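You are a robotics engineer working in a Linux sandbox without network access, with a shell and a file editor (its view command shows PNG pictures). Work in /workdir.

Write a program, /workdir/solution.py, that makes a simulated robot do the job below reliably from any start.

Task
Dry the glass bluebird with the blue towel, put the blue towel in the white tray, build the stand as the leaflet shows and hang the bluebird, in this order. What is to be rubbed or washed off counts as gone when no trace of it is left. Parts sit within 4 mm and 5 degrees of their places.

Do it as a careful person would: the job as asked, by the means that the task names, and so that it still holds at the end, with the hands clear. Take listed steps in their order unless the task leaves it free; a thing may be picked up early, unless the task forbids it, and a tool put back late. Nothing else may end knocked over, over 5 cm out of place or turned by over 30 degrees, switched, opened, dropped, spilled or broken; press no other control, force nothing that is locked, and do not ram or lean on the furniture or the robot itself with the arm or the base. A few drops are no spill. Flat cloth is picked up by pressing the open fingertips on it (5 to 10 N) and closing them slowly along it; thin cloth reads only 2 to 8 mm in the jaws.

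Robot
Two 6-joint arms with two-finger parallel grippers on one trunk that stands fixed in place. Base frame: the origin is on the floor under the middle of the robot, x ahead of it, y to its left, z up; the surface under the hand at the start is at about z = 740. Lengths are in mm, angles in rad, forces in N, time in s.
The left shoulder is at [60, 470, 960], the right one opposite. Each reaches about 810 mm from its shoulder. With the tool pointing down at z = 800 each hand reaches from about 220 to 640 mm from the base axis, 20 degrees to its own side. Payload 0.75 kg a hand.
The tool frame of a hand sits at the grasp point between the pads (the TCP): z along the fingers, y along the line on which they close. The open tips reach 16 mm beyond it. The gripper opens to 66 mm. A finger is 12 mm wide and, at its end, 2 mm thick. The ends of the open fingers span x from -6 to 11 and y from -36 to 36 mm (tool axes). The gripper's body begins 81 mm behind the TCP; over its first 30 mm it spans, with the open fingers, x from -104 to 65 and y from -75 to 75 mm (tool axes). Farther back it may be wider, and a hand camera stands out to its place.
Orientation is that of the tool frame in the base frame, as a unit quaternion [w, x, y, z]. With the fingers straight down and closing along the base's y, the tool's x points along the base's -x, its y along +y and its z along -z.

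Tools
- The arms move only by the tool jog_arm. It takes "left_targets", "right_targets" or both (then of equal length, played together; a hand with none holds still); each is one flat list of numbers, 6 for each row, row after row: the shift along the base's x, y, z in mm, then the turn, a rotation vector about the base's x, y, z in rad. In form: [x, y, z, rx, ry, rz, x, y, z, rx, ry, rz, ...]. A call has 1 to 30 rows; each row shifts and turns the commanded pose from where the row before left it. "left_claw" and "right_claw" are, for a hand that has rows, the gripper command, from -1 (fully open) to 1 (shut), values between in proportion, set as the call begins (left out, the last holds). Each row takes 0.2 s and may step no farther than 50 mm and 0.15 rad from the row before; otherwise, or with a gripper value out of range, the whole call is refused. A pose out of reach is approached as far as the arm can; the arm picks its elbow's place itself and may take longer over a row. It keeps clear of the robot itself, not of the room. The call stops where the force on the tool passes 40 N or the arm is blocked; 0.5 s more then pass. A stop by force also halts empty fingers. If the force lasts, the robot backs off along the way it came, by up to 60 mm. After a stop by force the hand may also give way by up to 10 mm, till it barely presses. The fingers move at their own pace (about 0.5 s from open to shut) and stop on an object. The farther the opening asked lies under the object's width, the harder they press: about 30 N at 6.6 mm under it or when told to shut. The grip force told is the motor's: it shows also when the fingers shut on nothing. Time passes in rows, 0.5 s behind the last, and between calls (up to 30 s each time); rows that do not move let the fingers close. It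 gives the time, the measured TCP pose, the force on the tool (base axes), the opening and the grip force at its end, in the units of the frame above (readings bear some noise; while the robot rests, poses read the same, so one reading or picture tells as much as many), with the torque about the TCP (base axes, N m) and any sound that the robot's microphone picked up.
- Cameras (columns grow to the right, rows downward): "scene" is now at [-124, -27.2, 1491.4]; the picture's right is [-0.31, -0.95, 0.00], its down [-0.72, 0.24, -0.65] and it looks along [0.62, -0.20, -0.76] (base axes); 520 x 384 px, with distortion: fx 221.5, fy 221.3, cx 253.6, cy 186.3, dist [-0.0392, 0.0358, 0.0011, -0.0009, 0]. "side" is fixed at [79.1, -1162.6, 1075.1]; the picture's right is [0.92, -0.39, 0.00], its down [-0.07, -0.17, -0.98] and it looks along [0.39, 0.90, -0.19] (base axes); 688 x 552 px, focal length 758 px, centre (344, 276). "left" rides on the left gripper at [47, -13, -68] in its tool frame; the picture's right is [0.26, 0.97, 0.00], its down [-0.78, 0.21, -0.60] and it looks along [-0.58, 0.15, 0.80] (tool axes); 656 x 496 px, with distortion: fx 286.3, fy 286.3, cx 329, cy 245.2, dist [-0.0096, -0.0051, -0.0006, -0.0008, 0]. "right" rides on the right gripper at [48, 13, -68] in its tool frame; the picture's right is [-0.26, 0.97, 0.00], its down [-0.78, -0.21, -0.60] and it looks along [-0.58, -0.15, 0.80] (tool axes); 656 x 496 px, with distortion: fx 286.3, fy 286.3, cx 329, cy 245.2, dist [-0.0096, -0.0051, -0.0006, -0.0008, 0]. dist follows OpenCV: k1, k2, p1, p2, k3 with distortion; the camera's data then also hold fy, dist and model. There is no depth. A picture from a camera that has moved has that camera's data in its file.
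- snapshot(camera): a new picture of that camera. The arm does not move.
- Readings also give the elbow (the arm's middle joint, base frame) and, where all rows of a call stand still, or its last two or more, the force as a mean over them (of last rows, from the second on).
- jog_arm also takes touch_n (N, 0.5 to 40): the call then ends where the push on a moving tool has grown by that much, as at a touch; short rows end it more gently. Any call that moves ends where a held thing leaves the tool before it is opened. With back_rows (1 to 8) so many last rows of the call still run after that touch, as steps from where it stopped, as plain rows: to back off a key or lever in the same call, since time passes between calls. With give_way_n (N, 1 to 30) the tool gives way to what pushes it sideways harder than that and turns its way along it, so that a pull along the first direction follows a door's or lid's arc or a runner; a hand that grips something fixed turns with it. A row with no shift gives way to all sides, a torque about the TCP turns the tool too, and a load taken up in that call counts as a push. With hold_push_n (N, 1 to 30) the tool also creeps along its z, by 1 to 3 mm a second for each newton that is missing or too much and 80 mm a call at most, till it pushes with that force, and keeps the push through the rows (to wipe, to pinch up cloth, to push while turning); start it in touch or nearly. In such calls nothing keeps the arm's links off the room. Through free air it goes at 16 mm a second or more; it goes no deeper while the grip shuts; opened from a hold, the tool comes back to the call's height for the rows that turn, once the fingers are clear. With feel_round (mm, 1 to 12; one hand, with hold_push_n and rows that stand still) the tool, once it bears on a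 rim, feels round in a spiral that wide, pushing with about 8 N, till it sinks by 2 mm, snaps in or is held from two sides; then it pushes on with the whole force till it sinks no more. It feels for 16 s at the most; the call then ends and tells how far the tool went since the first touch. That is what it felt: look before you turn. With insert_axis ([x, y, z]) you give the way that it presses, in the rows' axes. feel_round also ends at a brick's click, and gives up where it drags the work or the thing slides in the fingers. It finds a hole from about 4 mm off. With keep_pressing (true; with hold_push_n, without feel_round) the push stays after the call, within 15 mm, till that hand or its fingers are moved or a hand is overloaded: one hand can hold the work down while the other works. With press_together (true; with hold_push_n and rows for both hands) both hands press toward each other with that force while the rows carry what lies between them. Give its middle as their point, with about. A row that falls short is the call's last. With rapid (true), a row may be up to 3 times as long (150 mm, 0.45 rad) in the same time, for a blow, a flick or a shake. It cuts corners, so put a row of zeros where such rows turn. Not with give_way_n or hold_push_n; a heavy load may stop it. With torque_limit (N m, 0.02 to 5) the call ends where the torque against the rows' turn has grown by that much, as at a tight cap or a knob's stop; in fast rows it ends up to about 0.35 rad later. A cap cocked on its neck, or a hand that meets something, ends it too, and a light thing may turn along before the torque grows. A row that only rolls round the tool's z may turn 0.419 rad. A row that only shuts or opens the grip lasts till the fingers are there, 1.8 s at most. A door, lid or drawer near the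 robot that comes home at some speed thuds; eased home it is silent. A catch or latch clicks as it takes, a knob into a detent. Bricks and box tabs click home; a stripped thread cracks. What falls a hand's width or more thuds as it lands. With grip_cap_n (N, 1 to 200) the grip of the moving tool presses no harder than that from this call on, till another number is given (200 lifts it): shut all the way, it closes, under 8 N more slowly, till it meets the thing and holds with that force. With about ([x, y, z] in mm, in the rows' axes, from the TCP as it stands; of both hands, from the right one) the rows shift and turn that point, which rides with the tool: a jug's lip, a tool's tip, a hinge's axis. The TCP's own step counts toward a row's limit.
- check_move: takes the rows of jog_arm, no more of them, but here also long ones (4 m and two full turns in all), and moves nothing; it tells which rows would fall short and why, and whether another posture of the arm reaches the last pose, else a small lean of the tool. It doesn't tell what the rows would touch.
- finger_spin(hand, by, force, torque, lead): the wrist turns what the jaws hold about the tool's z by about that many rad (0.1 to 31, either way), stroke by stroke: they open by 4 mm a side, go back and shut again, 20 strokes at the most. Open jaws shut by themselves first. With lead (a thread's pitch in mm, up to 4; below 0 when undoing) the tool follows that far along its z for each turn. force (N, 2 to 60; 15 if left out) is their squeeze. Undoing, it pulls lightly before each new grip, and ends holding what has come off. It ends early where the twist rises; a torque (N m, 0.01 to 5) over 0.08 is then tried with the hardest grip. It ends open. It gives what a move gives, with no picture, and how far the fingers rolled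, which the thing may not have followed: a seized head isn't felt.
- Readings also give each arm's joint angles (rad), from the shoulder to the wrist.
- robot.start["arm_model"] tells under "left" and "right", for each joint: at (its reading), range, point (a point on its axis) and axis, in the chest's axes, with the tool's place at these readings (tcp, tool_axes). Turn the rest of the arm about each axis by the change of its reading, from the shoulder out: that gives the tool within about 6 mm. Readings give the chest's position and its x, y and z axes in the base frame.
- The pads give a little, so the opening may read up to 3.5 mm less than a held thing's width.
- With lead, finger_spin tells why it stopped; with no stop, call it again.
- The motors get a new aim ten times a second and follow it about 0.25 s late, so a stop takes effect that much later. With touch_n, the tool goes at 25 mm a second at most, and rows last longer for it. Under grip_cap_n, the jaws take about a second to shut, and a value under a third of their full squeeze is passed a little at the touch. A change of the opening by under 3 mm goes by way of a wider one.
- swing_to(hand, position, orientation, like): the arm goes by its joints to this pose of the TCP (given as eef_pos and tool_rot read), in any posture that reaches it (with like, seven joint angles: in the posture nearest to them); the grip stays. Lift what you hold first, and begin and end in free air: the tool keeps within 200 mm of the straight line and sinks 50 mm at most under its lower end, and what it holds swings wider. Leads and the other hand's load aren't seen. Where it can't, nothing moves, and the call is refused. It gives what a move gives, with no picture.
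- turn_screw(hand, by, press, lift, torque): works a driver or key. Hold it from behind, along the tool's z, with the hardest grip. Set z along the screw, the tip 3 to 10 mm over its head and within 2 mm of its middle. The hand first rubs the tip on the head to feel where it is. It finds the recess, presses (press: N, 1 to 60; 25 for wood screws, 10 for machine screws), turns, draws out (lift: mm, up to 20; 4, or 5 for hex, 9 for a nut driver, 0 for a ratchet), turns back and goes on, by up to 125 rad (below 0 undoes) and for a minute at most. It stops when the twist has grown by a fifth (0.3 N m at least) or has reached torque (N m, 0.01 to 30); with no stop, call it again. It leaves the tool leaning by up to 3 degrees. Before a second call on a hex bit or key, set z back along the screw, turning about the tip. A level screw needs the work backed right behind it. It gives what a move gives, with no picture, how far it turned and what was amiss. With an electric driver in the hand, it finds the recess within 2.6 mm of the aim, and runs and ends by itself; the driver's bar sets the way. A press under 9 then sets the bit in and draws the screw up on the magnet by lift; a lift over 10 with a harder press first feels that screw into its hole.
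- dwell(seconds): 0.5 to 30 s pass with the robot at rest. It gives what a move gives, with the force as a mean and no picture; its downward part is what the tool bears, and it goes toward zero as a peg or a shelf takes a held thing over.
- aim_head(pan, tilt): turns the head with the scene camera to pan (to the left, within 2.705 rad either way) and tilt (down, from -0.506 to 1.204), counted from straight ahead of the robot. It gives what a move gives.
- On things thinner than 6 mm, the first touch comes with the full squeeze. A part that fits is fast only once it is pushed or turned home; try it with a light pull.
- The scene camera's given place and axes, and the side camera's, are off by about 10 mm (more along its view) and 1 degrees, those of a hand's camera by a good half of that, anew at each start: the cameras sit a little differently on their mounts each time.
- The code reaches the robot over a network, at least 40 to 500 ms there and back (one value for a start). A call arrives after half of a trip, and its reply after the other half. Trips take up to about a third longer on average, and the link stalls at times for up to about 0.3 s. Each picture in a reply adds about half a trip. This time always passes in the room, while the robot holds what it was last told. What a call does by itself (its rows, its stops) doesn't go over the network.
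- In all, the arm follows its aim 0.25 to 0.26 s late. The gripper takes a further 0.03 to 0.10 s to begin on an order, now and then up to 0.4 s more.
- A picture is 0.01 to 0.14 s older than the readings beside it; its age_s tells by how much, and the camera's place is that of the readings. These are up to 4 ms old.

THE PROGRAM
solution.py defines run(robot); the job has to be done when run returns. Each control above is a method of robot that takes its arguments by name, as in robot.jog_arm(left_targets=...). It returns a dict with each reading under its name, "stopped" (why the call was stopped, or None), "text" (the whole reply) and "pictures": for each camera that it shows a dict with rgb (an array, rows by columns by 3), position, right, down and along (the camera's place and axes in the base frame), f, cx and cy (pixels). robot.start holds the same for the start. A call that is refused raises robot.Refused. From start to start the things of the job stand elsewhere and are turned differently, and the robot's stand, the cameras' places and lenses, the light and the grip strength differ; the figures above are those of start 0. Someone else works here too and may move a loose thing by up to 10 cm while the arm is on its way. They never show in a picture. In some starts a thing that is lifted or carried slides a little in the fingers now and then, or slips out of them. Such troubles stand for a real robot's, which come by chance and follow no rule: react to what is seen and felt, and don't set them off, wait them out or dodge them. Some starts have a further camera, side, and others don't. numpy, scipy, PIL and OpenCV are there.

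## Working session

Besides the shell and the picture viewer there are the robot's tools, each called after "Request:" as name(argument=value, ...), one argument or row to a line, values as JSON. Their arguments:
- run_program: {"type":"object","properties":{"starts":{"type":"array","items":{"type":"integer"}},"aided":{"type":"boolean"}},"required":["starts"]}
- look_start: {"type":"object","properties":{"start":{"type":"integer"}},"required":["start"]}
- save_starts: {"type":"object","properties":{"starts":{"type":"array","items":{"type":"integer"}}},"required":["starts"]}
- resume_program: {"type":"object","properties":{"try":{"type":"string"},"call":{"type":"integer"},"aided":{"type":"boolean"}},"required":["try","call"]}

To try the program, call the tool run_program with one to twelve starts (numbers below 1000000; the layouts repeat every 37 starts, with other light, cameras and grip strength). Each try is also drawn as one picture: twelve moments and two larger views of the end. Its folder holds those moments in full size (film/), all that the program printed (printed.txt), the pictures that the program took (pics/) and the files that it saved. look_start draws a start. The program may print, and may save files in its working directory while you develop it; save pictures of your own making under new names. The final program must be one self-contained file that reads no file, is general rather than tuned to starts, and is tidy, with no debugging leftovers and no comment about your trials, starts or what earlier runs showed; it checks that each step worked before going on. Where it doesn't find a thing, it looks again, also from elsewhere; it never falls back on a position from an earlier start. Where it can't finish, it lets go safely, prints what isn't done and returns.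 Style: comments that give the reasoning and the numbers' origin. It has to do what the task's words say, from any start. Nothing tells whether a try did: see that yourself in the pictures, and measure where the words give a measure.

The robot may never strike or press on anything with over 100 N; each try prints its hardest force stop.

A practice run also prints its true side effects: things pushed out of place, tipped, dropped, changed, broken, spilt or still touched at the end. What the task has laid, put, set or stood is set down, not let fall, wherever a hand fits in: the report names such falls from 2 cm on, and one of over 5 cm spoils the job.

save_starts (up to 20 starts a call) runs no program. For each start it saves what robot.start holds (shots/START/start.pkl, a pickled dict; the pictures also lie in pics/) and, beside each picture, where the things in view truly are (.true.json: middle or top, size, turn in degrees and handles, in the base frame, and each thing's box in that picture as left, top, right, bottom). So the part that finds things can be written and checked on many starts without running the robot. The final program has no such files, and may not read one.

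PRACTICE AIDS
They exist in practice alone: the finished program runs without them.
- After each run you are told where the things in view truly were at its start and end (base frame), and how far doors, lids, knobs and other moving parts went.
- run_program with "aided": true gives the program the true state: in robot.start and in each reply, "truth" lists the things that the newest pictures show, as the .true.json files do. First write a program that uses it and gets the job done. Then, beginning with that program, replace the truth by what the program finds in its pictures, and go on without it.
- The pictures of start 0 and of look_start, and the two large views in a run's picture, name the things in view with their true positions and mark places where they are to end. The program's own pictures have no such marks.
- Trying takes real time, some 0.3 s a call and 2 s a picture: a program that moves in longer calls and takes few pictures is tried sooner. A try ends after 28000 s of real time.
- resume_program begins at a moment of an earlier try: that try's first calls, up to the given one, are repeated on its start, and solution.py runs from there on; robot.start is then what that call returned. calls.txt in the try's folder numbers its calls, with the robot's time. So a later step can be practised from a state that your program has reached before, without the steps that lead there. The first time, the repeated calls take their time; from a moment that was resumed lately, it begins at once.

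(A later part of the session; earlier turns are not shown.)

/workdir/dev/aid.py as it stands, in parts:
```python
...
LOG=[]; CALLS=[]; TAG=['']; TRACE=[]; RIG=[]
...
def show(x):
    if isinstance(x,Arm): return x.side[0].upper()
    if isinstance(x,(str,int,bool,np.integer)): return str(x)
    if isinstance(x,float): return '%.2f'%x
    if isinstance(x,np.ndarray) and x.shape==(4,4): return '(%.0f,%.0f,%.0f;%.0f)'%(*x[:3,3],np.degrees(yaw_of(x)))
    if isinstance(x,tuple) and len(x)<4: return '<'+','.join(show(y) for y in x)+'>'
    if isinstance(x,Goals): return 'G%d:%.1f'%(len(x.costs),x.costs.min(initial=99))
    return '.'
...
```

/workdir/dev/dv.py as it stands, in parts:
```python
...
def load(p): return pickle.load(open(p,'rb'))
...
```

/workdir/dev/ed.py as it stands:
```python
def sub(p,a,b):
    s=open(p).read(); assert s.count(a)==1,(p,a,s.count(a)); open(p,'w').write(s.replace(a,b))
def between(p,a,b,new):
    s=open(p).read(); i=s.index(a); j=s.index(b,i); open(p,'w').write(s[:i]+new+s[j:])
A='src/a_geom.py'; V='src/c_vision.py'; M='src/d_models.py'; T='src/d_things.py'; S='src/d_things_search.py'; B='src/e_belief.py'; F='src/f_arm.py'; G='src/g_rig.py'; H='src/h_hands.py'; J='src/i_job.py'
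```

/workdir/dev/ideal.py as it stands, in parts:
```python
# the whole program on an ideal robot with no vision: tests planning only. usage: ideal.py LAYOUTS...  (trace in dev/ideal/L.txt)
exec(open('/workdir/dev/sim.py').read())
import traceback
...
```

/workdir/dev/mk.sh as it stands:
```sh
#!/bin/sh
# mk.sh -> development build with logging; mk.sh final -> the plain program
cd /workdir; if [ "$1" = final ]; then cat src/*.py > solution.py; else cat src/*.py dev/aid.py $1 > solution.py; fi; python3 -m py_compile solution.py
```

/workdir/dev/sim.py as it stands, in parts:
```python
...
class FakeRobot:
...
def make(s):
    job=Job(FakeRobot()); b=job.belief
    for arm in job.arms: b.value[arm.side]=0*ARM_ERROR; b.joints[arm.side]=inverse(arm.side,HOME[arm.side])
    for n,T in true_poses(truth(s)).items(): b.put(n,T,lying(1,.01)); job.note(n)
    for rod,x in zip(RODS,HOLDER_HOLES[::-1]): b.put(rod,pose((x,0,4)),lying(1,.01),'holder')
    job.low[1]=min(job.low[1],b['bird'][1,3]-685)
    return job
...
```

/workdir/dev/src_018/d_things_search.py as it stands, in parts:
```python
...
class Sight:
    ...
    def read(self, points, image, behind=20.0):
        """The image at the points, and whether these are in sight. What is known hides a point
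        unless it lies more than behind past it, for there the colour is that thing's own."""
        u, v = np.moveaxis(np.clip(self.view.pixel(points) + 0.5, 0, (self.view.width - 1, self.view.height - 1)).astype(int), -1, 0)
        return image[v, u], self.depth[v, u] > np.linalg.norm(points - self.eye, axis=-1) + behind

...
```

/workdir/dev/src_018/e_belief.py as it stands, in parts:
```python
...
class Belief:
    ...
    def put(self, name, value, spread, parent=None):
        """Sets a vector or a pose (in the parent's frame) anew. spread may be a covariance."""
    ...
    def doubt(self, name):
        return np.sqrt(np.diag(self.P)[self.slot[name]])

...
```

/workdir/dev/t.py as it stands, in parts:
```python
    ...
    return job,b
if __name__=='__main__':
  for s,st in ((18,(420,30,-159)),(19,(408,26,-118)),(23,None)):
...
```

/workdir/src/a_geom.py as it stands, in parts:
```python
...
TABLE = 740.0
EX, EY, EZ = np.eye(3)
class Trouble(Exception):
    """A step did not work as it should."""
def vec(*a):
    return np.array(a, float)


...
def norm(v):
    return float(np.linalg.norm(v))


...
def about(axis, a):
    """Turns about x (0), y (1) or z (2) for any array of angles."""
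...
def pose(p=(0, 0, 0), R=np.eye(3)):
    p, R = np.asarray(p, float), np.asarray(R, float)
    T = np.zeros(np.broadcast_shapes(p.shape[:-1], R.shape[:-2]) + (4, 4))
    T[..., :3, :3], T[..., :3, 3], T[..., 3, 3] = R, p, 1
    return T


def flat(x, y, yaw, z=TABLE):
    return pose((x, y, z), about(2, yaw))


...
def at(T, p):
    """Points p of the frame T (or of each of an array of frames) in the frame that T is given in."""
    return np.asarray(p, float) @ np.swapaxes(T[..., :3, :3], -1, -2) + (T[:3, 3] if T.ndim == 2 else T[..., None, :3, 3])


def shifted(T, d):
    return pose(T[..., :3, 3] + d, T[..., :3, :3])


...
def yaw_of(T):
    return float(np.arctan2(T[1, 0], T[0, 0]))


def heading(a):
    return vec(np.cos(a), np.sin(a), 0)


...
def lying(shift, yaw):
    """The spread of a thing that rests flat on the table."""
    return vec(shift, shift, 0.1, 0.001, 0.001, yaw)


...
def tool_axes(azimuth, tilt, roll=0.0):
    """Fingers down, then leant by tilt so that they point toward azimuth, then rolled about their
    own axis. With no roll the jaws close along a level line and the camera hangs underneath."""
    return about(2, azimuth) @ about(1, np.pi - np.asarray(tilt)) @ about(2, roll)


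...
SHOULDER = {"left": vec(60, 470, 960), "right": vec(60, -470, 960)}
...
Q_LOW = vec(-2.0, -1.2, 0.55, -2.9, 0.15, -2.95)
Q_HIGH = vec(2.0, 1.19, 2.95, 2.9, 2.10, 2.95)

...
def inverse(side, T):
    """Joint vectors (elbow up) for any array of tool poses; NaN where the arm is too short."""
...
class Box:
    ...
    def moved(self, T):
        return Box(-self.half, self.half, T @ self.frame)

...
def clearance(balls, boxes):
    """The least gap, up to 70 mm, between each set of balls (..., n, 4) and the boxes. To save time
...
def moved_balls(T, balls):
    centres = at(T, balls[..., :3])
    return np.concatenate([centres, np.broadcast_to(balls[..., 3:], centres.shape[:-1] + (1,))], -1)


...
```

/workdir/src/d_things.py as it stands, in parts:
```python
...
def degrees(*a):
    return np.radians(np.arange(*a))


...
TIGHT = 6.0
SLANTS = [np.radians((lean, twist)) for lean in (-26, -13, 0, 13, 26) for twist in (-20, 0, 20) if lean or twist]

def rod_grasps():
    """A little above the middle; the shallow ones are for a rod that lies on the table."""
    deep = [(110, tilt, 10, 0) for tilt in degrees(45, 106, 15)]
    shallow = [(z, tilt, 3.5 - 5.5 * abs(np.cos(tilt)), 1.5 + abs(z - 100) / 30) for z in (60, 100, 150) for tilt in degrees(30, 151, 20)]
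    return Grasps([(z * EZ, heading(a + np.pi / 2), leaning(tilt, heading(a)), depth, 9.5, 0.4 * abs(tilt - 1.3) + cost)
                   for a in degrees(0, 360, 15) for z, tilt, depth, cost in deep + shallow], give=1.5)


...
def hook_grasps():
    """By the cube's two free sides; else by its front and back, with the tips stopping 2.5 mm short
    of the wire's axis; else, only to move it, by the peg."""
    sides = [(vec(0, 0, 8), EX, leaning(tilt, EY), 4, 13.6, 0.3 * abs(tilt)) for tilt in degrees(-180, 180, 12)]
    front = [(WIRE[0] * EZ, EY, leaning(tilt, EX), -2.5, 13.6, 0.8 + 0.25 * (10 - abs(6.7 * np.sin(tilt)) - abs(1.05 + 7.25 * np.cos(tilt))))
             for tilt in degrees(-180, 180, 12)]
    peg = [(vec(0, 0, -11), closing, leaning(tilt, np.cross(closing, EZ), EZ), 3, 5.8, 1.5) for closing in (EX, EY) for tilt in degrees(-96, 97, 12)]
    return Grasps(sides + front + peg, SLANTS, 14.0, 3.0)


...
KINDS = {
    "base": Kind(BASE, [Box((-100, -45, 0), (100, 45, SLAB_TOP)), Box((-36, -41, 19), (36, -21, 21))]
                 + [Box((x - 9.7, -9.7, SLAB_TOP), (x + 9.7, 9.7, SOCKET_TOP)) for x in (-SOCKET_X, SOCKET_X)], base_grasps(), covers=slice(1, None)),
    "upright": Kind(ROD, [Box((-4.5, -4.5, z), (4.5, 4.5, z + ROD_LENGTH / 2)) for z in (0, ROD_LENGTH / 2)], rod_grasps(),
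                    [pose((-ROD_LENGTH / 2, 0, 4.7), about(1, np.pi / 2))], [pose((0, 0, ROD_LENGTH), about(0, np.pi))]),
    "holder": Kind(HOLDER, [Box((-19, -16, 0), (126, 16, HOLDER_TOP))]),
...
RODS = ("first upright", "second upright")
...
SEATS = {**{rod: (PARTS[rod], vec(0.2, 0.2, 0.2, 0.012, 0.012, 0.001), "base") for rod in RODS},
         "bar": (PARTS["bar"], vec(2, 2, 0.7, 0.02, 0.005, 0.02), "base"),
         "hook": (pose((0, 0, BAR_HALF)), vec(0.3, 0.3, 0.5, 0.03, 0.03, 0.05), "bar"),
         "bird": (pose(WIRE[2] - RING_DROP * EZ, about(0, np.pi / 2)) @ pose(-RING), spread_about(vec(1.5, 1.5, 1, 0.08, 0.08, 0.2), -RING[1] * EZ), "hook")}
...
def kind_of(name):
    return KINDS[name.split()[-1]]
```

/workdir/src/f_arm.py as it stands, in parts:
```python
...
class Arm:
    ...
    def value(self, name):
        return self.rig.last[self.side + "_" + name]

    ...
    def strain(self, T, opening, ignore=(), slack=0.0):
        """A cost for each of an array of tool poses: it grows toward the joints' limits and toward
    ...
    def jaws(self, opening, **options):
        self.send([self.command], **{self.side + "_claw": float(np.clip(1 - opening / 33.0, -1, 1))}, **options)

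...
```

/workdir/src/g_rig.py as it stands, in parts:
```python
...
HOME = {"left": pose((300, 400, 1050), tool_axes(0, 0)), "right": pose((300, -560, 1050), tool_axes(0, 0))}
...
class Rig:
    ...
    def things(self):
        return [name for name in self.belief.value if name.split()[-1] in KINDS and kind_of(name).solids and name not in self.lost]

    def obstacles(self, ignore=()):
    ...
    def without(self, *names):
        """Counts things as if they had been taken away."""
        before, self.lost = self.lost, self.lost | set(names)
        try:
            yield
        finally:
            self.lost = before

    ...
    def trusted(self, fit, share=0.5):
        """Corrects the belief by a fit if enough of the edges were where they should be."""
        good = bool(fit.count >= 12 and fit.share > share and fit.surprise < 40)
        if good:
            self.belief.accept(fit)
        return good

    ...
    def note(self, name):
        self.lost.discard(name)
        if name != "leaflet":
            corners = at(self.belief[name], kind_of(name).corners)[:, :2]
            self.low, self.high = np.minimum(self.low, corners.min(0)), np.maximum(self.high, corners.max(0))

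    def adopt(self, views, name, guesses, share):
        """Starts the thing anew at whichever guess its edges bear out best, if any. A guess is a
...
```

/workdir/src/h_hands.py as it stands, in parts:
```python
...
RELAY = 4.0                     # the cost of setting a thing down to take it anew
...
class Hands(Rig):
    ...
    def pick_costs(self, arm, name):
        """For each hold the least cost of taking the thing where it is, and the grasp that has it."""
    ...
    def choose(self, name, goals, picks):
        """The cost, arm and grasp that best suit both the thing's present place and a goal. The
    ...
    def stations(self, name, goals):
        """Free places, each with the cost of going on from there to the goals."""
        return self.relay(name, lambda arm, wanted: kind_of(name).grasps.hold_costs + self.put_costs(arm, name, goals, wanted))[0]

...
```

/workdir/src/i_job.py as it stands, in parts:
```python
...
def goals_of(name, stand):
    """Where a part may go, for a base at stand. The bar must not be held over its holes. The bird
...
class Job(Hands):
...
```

```bash
cd /workdir && cat > /tmp/e3.py <<'EOF'
exec(open('/workdir/dev/ed.py').read())
between(G,'''        if known and name in SEATS and len(kind.twins) > 1:''','''        return known and self.trusted(stay, 0.55)

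    def spot_fallen''','''        if known and name in SEATS and name != "bird" and stay.share < 0.9:
            # Only its holes tell which way up the bar is, and only its thin end how an upright lies.
            spread = np.maximum(self.belief.doubt(name), lying(10, 0.1))
            if self.adopt(views, name, [(self.belief[name] @ twin, spread, 0) for twin in kind.twins], max(0.6, stay.share + 0.06)):
                return True
''')
EOF
python3 /tmp/e3.py; cat > dev/feas.py <<'EOF'
# offline: how often can a part be fetched after a random move or drop.  feas.py PART MODE N
exec(open('/workdir/dev/sim.py').read())
CACHE='/workdir/dev/states.pkl'
if not os.path.exists(CACHE):
    S={}
    for f in sorted(glob.glob('/workdir/runs/01[678]*/log.pkl')):
        L=load(f); run=f.split('/')[-2]
        for n in SEATS:
            for i,l in enumerate(L):
                if n in l['held'] and (n!='hook' or l['parent']['bar']=='base') and (n!='bar' or l['parent'][RODS[1]]=='base'):
                    S[run,n]={k:L[i-1][k] for k in ('value','parent','slot','P','joints')}; break
    pickle.dump(S,open(CACHE,'wb'))
S=load(CACHE)
def state(key):
    job=Job(FakeRobot()); b=job.belief; l=S[key]
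    b.value=dict(l['value']); b.parent=dict(l['parent']); b.slot=dict(l['slot']); b.P=l['P'].astype(float)
    for arm in job.arms: b.joints[arm.side]=inverse(arm.side,HOME[arm.side])
    for n in job.things(): job.note(n)
    job.low[1]=min(job.low[1],b['block'][1,3]-685)
    return job,b
def sample(job,name,mode,rng):
    b=job.belief; kind=kind_of(name); home=b[name]; mid=kind.corners.mean(0)
    for _ in range(1000):
        if mode=='move':
            T=pose(home[:3,3]+rng.uniform(40,100)*heading(rng.uniform(0,7)),about(2,rng.normal()*.15)@home[:3,:3])
            if name=='hook' and T[2,3]>760: T=pose(vec(*T[:2,3],TABLE),about(2,rng.uniform(0,7)))@kind.rests[0]
        else:
            goal=goals_of(name,b['base']).poses[0]; s=rng.random()
            p=(1-s)*at(home,mid)+s*at(goal,mid)+rng.normal(size=3)*(70 if name in RODS else 45)
            T=flat(0,0,rng.uniform(0,7))@kind.rests[rng.integers(len(kind.rests))]
            T=shifted(T,(p-at(T,mid))*(1,1,0))
        if at(T,kind.corners)[:,0].min()>230 and clearance(moved_balls(T,kind.balls),job.obstacles((name,'table')))>(8 if mode=='move' else 0): return T
def cost_of(job,name):
    goals=goals_of(name,job.belief['base']); picks={a:job.pick_costs(a,name) for a in job.arms}
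    least=min(c.min() for c,_ in picks.values()); best=job.choose(name,goals,picks)[0]; direct=best
    if best>2*RELAY and np.isfinite(least): best=min(best,job.choose(name,job.stations(name,goals),picks)[0])
    return least,direct,best
def gaps(job,name):
    B=moved_balls(job.belief[name],kind_of(name).balls)
    g={n:float(clearance(B,[x.moved(job.belief[n]) for x in kind_of(n).solids])) for n in job.things() if n!=name}
    return ' '.join('%s:%.0f'%(n,v) for n,v in g.items() if v<35)
if __name__=='__main__':
    name={'rod':RODS[1]}.get(sys.argv[1],sys.argv[1]); mode=sys.argv[2]; rng=np.random.default_rng(5); out=[]; t0=time.time()
    keys=[k for k in S if k[1]==name]
    for i in range(int(sys.argv[3])):
        key=keys[i%len(keys)]; job,b=state(key); T=sample(job,name,mode,rng)
        if T is None: continue
        b.put(name,T,lying(1,.01)); job.note(name); c=cost_of(job,name); out.append(c)
        if not np.isfinite(c[2]):
            m=at(T,kind_of(name).corners.mean(0))
            print(i,key[0],'mid',m.round(),'yaw %.0f'%np.degrees(yaw_of(T)),'up',T[2,:3].round(1),'reach %.0f'%min(norm((m-SHOULDER[s])[:2]) for s in SHOULDER),'pick %.1f'%c[0],gaps(job,name),flush=True)
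    o=np.array(out); print(name,mode,'n',len(o),'pickable %.2f direct %.2f fetchable %.2f'%tuple(np.isfinite(o).mean(0)),'pick cost quartiles',np.percentile(o[np.isfinite(o[:,0]),0],(25,50,75,90)),'%.0fs'%(time.time()-t0))
EOF
python3 dev/feas.py bird drop 100 & sleep 45; python3 dev/feas.py bar move 100; wait
```

```text
58 018_start50 mid [589. 119. 742.] yaw -178 up [-0.  0. -1.] reach 635 pick inf base:34 leaflet:17 block:15
bird drop n 100 pickable 0.99 direct 0.96 fetchable 0.99 pick cost quartiles [1.37 2.2  4.34 4.9 ] 36s
52 018_start64 mid [ 738. -306.  748.] yaw -79 up [0. 0. 1.] reach 698 pick inf 
70 018_start64 mid [ 802. -388.  748.] yaw -94 up [0. 0. 1.] reach 746 pick inf 
bar move n 100 pickable 0.98 direct 0.96 fetchable 0.98 pick cost quartiles [0.95 1.23 2.22 5.89] 16s
```

```bash
cd /workdir && (python3 dev/feas.py rod drop 100; python3 dev/feas.py bar drop 150) > /tmp/o1 & cd /workdir; python3 dev/feas.py hook move 100;  python3 dev/feas.py hook drop 100; wait; cat /tmp/o1
```

```text
hook move n 100 pickable 1.00 direct 0.92 fetchable 1.00 pick cost quartiles [0.81 1.28 1.69 2.08] 17s
4 017_start81 mid [549. -55. 754.] yaw -90 up [ 0.  0. -1.] reach 641 pick inf base:2
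6 018_start119 mid [ 552. -152.  747.] yaw 137 up [-1.  0.  0.] reach 585 pick 3.1 base:32 holder:34
58 018_start50 mid [ 595. -342.  755.] yaw 166 up [ 0. -1.  0.] reach 550 pick 1.5 holder:11
83 017_start78 mid [542. -14. 747.] yaw 26 up [1. 0. 0.] reach 663 pick inf base:4
hook drop n 100 pickable 0.98 direct 0.42 fetchable 0.96 pick cost quartiles [1.57 1.9  2.28 3.12] 111s
5 017_start81 mid [ 700. -213.  745.] yaw 130 up [-1.  0.  0.] reach 689 pick inf leaflet:2
11 018_start46 mid [613. -71. 745.] yaw -92 up [-1.  0.  0.] reach 682 pick inf base:31 leaflet:34 holder:35
17 018_start64 mid [ 662. -114.  745.] yaw 111 up [-1.  0.  0.] reach 699 pick inf 
21 016_start54 mid [ 411. -161.  745.] yaw -10 up [-1.  0.  0.] reach 468 pick inf base:2
24 017_start81 mid [606. -44. 745.] yaw 127 up [-1.  0.  0.] reach 693 pick inf base:0 leaflet:27
28 018_start134 mid [515.  16. 745.] yaw 2 up [-1.  0.  0.] reach 643 pick 5.4 base:33 tray:7 towel:19 hook:15
30 018_start46 mid [ 640. -126.  745.] yaw -60 up [-1.  0.  0.] reach 675 pick inf base:25 leaflet:21
36 018_start64 mid [585. -79. 745.] yaw -64 up [-1.  0.  0.] reach 654 pick inf holder:5
49 018_start46 mid [579. -91. 745.] yaw -14 up [-1.  0.  0.] reach 642 pick 6.5 base:12 leaflet:11 holder:13
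55 018_start64 mid [489.  -4. 745.] yaw 88 up [-1.  0.  0.] reach 633 pick inf base:2
74 018_start64 mid [488. -10. 745.] yaw 87 up [-1.  0.  0.] reach 628 pick inf base:3
second upright drop n 100 pickable 0.91 direct 0.77 fetchable 0.89 pick cost quartiles [2.89 3.5  4.67 5.85] 26s
116 018_start119 mid [ 769. -274.  748.] yaw 81 up [0. 0. 1.] reach 735 pick inf 
bar drop n 150 pickable 0.99 direct 0.97 fetchable 0.99 pick cost quartiles [1.11 1.6  2.43 3.6 ] 36s
```

```bash
cd /workdir && cat > dev/drop.py <<'EOF'

# practice only: lets each part fall once on its way, to rehearse finding and picking it up again
DROPS={'towel':1,RODS[0]:1,RODS[1]:1,'bar':1,'hook':1,'bird':1}; DR=[]; TRUTH={}
_follow=Arm.follow; _travel=Arm.travel; INTRAVEL=[0]
def travel(self,*a,**k):
    INTRAVEL[0]=1
    try: return _travel(self,*a,**k)
    finally: INTRAVEL[0]=0
def follow(self,poses):
    if not DR: DR.append(np.random.default_rng(int(abs(sum(self.rig.robot.start['left_eef_pos'])*10))))
    if INTRAVEL[0] and DROPS.get(self.held) and TAG[-1] in ('insert','mount','wipe') and len(poses)>5:
        DROPS[self.held]-=1; name=self.held
        _follow(self,poses[:int(len(poses)*DR[0].uniform(.25,.85))+1])
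        note('DROP',name,show(self.belief[name]))
        self.jaws(min(66,self.opening+25)); self.jaws(0)
        raise Trouble('still held')
    _follow(self,poses)
Arm.travel=travel; Arm.follow=follow
_look2=Arm.look
def look2(self):
    r=self.rig.robot
    class Spy:
        def __getattr__(s,n): return getattr(r,n)
        def snapshot(s,**a):
            o=r.snapshot(**a); TRUTH['now']=o.get('truth',[]); return o
    self.rig.robot=Spy()
    try: v=_look2(self)
    finally: self.rig.robot=r
    LOG[-1]['truth']=TRUTH['now']
    return v
Arm.look=look2
_grip=Job.grip
def grip(self,arm,name,k):
    T=self.belief[name]; key={'bird':'bluebird'}.get(name,name.split()[-1]); c=at(T,(kind_of(name).corners.min(0)+kind_of(name).corners.max(0))/2)
    t=TRUTH['now']; t=t.get('things',[]) if isinstance(t,dict) else t
    for x in t:
        if key in x['name'] and 'leaflet' not in x['name'] and norm(np.array(x.get('centre',x.get('top')))-c)<70:
            note('TRUE',x.get('centre',x.get('top')),'yaw',x.get('yaw'),'tilt',x.get('tilt'),'BELIEF',c,'up',T[2,:3].round(2).tolist(),'open %.0f'%kind_of(name).grasps.openings[k])
    _grip(self,arm,name,k)
Job.grip=grip
EOF
cat > /tmp/e4.py <<'EOF'
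exec(open('/workdir/dev/ed.py').read())
sub(T,'''for z in (60, 100, 150) for tilt in degrees(30, 151, 20)]''','''for z in (25, 60, 100, 140, 175) for tilt in degrees(30, 151, 20)]''')
sub(T,'''for z, tilt, depth, cost in deep + shallow], give=1.5)''','''for z, tilt, depth, cost in deep + shallow], np.radians([(0, -20), (0, 20)]), give=1.5)''')
EOF
python3 /tmp/e4.py; python3 dev/feas.py rod drop 100; python3 dev/ideal.py 2
```

```text
5 017_start81 mid [ 700. -213.  745.] yaw 130 up [-1.  0.  0.] reach 689 pick inf leaflet:2
11 018_start46 mid [613. -71. 745.] yaw -92 up [-1.  0.  0.] reach 682 pick inf base:31 leaflet:34 holder:35
17 018_start64 mid [ 662. -114.  745.] yaw 111 up [-1.  0.  0.] reach 699 pick inf 
21 016_start54 mid [ 411. -161.  745.] yaw -10 up [-1.  0.  0.] reach 468 pick inf base:2
24 017_start81 mid [606. -44. 745.] yaw 127 up [-1.  0.  0.] reach 693 pick inf base:0 leaflet:27
28 018_start134 mid [515.  16. 745.] yaw 2 up [-1.  0.  0.] reach 643 pick 5.4 base:33 tray:7 towel:19 hook:15
30 018_start46 mid [ 640. -126.  745.] yaw -60 up [-1.  0.  0.] reach 675 pick inf base:25 leaflet:21
36 018_start64 mid [585. -79. 745.] yaw -64 up [-1.  0.  0.] reach 654 pick inf holder:5
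55 018_start64 mid [489.  -4. 745.] yaw 88 up [-1.  0.  0.] reach 633 pick inf base:2
74 018_start64 mid [488. -10. 745.] yaw 87 up [-1.  0.  0.] reach 628 pick inf base:3
second upright drop n 100 pickable 0.91 direct 0.80 fetchable 0.90 pick cost quartiles [2.89 3.5  4.67 5.85] 39s
== layout 2
Trouble: no hand can get a fitting hold of the hook
Trouble: no hand can get a fitting hold of the hook
Trouble: no hand can get a fitting hold of the hook
Trouble: no hand can get a fitting hold of the hook
Trouble: no hand can get a fitting hold of the hook
Trouble: no hand can get a fitting hold of the hook
Trouble: no hand can get a fitting hold of the hook
Trouble: no hand can get a fitting hold of the hook
Not done: fit the hook; hang the bluebird.
   clock 392 cpu 21 takes Ltowel Rtowel Rbase Rfirst Rsecond Rbar stand (399,-119;170)
```

```bash
cd /workdir && grep -v "fit " dev/ideal/2.txt | sed -n '12,70p' | cut -c1-170; cat > /tmp/t.py <<'EOF'
exec(open('/workdir/dev/feas.py').read().split("if __name__=='__main__':\n    name=")[0])
job=make(2); b=job.belief
print(b['hook'],b['bar'][:3,3],np.degrees(yaw_of(b['bar'])),gaps(job,'hook'))
for f in glob.glob('/workdir/runs/*_start113/log.pkl')+glob.glob('/workdir/runs/017_start76/log.pkl'):
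    L=load(f); print(f,L[30]['value']['hook'])
    b.value['hook']=L[30]['value']['hook']
    with job.without('bar'):
        c,g=job.pick_costs(job.right,'hook'); G=KINDS['hook'].grasps
        for h in np.flatnonzero(np.isfinite(c)): print(h,round(c[h],1),G.slants[g[h]].round(2),G.openings[g[h]].round(),(b['hook']@G.poses[g[h]])[:3,2])
EOF
python3 /tmp/t.py
```

```text
   70   0       let_go L (332,-3,740;-0) .
   74   0 wet_panes -> 0 0s
   74   0 stow_towel
   74   0   locate tray
   84   0   locate towel
   89   0   choose towel <1.68,R,0> at [ 3.5 -0.  20. ] way [ 0.  0. -1.] close [0. 1. 0.] slant 0.00
   89   0   take R towel 0
   89   0     pinch R (4,-0,20;180)
  106   0   best_goal R G2:0.0 -> (377,-290,748;-6) 0s
  106   0   set_down R (377,-290,748;-6)
  114   0     let_go R (377,-290,748;-6) .
  118   0   locate tray
  121   0   locate towel
  126   0 place_base
  126   0   locate base
  133   0   relay bar . -> <G89:9.9,.> 1s
  133   0   relay hook . -> <G0:99.0,.> 0s
  133   0   plan_base . inf -> <16.10,.,.> 4s
  133   0   drag 1 .
  133   0     take R base 373
  155   0     recover
  155   0       let_go R (399,-119,740;170) .
  159   0   locate base
  163   0   relay bar . -> <G87:9.9,.> 1s
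  163   0   relay hook . -> <G0:99.0,.> 1s
  163   0   plan_base . 9.70 -> . 3s
  163   0 mount first upright
  163   0   locate first upright
  168   0     seated first upright -> True 0s
  168   0   choose first upright <1.09,R,4812> at [  3.   -1.7 116. ] way [-0.8  0.4 -0.5] close [-0.5 -0.9  0. ] slant 0.00
  168   0   take R first upright 4812
  183   0     check_hold R
  183   0   best_goal R G24:0.0 -> (473,-133,744;-160) 0s
  183   0   insert R . 30.00 . 140
  189   0     check_hold R
  191   0     line_up R . 140
  195   0       watch from 164 az 94 el 36
  198   0       watch from 175 az 98 el 33
  207   0   let_go R (-76,0,4;0) . base
  210   0   locate first upright
  218   0     seated first upright -> True 0s
  218   0 mount second upright
  218   0   locate second upright
  224   0     seated second upright -> True 0s
  224   0   choose second upright <1.16,R,5280> at [  1.7  -0.5 116.7] way [-0.7  0.2 -0.7] close [-0.3 -1.   0. ] slant 0.00
  224   0   take R second upright 5280
  239   0     check_hold R
  239   0   best_goal R G24:0.0 -> (324,-106,744;-175) 0s
  239   0   insert R . 30.00 . 140
  244   0     check_hold R
  246   0     line_up R . 140
  251   0       watch from 157 az 86 el 28
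  255   0       watch from 166 az 77 el 25
  263   0   let_go R (76,0,4;0) . base
  267   0   locate second upright
  277   0     seated second upright -> True 0s
  277   0 mount bar
  277   0   locate bar
  287   0   choose bar <6.89,R,4178> at [ 7.9 -1.6  9.7] way [-0.4  0.2 -0.9] close [-0.2  0.9  0.3] slant 0.42
[[  -0.96    0.29    0.    773.26]
 [   0.29    0.96    0.   -335.79]
 [   0.      0.     -1.    756.  ]
 [   0.      0.      0.      1.  ]] [ 714. -411.  748.] -115.0 bar:7
/workdir/runs/018_start113/log.pkl [[  -0.96    0.29    0.02  775.89]
 [   0.29    0.96   -0.01 -329.71]
 [  -0.02   -0.01   -1.    753.8 ]
 [   0.      0.      0.      1.  ]]
/workdir/runs/017_start76/log.pkl [[  -0.96    0.29    0.02  771.84]
 [   0.29    0.96    0.01 -333.26]
 [  -0.02    0.02   -1.    755.95]
 [   0.      0.      0.      1.  ]]
67 7.9 0.57 39.0 [ 0.65  0.27 -0.71]
165 6.8 0.57 31.0 [ 0.65  0.27 -0.71]
```

```bash
cd /workdir && cat > /tmp/t.py <<'EOF'
exec(open('/workdir/dev/feas.py').read().split("if __name__=='__main__':\n    name=")[0])
job=make(2); b=job.belief; arm=job.right
for z in (750,756,766):
  for roll in (0,np.pi/2,np.pi):
    out=[]
    for tilt in range(30,70,3):
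        r=np.arange(600,820,2.)
        T=pose(SHOULDER['right']*(1,1,0)+r[:,None]*heading(.19)+z*EZ,tool_axes(.19,np.radians(tilt),roll+.01))@pose((-3.5,0,-12))
        with job.without(*job.things()): c=arm.strain(T,20)
        out.append('%d:%d'%(tilt,r[np.isfinite(c)].max(initial=0)))
    print(z,round(roll,1),' '.join(out))
print(job.robot.start['arm_model']['right'])
EOF
python3 /tmp/t.py
```

```text
750 0 30:688 33:694 36:702 39:708 42:714 45:720 48:724 51:726 54:0 57:0 60:0 63:0 66:0 69:0
750 1.6 30:690 33:698 36:0 39:0 42:0 45:0 48:0 51:0 54:0 57:0 60:0 63:0 66:0 69:0
750 3.1 30:0 33:0 36:0 39:0 42:0 45:0 48:0 51:0 54:0 57:0 60:0 63:0 66:0 69:0
756 0 30:688 33:696 36:704 39:710 42:716 45:722 48:726 51:730 54:0 57:0 60:0 63:0 66:0 69:0
756 1.6 30:692 33:700 36:706 39:712 42:718 45:724 48:728 51:730 54:0 57:0 60:0 63:0 66:0 69:0
756 3.1 30:0 33:0 36:0 39:0 42:0 45:0 48:0 51:0 54:0 57:0 60:0 63:0 66:0 69:0
766 0 30:692 33:700 36:708 39:714 42:720 45:726 48:730 51:734 54:0 57:0 60:0 63:0 66:0 69:0
766 1.6 30:694 33:702 36:710 39:716 42:722 45:728 48:732 51:736 54:0 57:0 60:0 63:0 66:0 69:0
766 3.1 30:0 33:0 36:0 39:0 42:0 45:0 48:0 51:0 54:0 57:0 60:0 63:0 66:0 69:0
{'at': [-0.91351, 0.01187, 0.0, 1.57464, -0.00349, 1.5687, -0.91159], 'range': [[-3.05433, 3.05433], [-1.81514, 1.22173], [0.0, 0.0], [0.03491, 3.10669], [-3.05433, 3.05433], [-1.8326, 2.19911], [-3.05433, 3.05433]], 'point': [[60.0, -470.0, -48.1], [60.0, -470.0, 0.0], [60.0, -470.0, 0.0], [98.6, -520.0, 299.3], [220.7, -678.3, 296.1], [281.8, -757.4, 294.6], [280.7, -756.5, 189.8]], 'axis': [[0.0, 0.0, 1.0], [0.7917, 0.611, 0.0], [0.0, 0.0, 0.0], [0.7917, 0.611, 0.0], [0.6109, -0.7916, -0.0157], [0.7916, 0.611, -0.0035], [-0.0111, 0.0087, -0.9999]], 'slides': [False, False, False, False, False, False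, False], 'tcp': [279.7, -755.7, 94.8], 'tool_axes': [[-0.9999, 0.0027, 0.0103], [0.0028, 1.0, 0.0086], [-0.0103, 0.0087, -0.9999]]}
```

```bash
cd /workdir && cat > /tmp/e5.py <<'EOF'
exec(open('/workdir/dev/ed.py').read())
sub(A,'vec(2.0, 1.19, 2.95','vec(2.0, 1.21, 2.95')
s=open(T).read()
s=s.replace('degrees(-180, 180, 12)','degrees(-180, 180, 8)').replace('degrees(-96, 97, 12)]','degrees(-96, 97, 8)]')
s=s.replace('for twist in (-20, 0, 20) if lean or twist]','for twist in (-24, -12, 0, 12, 24) if lean or twist]')
open(T,'w').write(s)
EOF
python3 /tmp/e5.py; cat > /tmp/t.py <<'EOF'
exec(open('/workdir/dev/feas.py').read().split("if __name__=='__main__':\n    name=")[0])
job=make(2); b=job.belief
for f in glob.glob('/workdir/runs/*_start113/log.pkl')+glob.glob('/workdir/runs/017_start76/log.pkl'):
    L=load(f); print(f)
    b.value['hook']=L[30]['value']['hook']
    with job.without('bar'):
        c,g=job.pick_costs(job.right,'hook'); G=KINDS['hook'].grasps
        for h in np.flatnonzero(np.isfinite(c)): print(h,round(c[h],1),G.slants[g[h]].round(2),G.openings[g[h]].round(),(b['hook']@G.poses[g[h]])[:3,2])
EOF
python3 /tmp/t.py; python3 dev/ideal.py 2 & python3 dev/ideal.py 10; wait; grep "choose hook\|relay hook" dev/ideal/2.txt; grep -h "choose hook" runs/017_start76/trace.txt runs/015_start39/trace.txt
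```

```text
/workdir/runs/018_start113/log.pkl
100 6.8 0.5 37.0 [ 0.69  0.24 -0.68]
101 9.8 0.62 32.0 [ 0.69  0.24 -0.68]
244 6.6 0.45 26.0 [ 0.69  0.24 -0.68]
245 6.8 0.62 32.0 [ 0.69  0.24 -0.68]
/workdir/runs/017_start76/log.pkl
100 6.2 0.5 37.0 [ 0.7   0.26 -0.67]
101 7.0 0.5 37.0 [ 0.7   0.26 -0.67]
244 6.2 0.45 26.0 [ 0.7   0.26 -0.67]
245 6.4 0.5 29.0 [ 0.7   0.26 -0.67]
== layout 10
== layout 2
   clock 519 cpu 30 takes Ltowel Rtowel Rbase Rfirst Rsecond Rbar Rhook Rhook Lbird stand (399,-119;170)
   clock 623 cpu 58 takes Ltowel Rtowel Rbase Lbase Rfirst Rsecond Rhook Rbar Rhook Lbird stand (399,-9;-180)
  133   0   relay hook . -> <G103:11.2,.> 1s
  163   0   relay hook . -> <G106:11.2,.> 1s
  355   0   relay hook . -> <G137:5.4,.> 1s
  355   0   choose hook <14.61,R,5092> at [13.1 -8.8 -4.1] way [-0.6  0.4  0.7] close [-0.4 -0.9  0.2] slant 0.50
  370   0     relay hook . -> <G137:5.4,.> 1s
  389   0   choose hook <2.53,R,5900> at [18.5 -0.   9.9] way [-0.9  0.  -0.4] close [0. 1. 0.] slant 0.00grep: runs/015_start39/trace.txt: No such file or directory
```

```bash
cd /workdir && sh dev/mk.sh dev/drop.py
```

```text
(no output)
```

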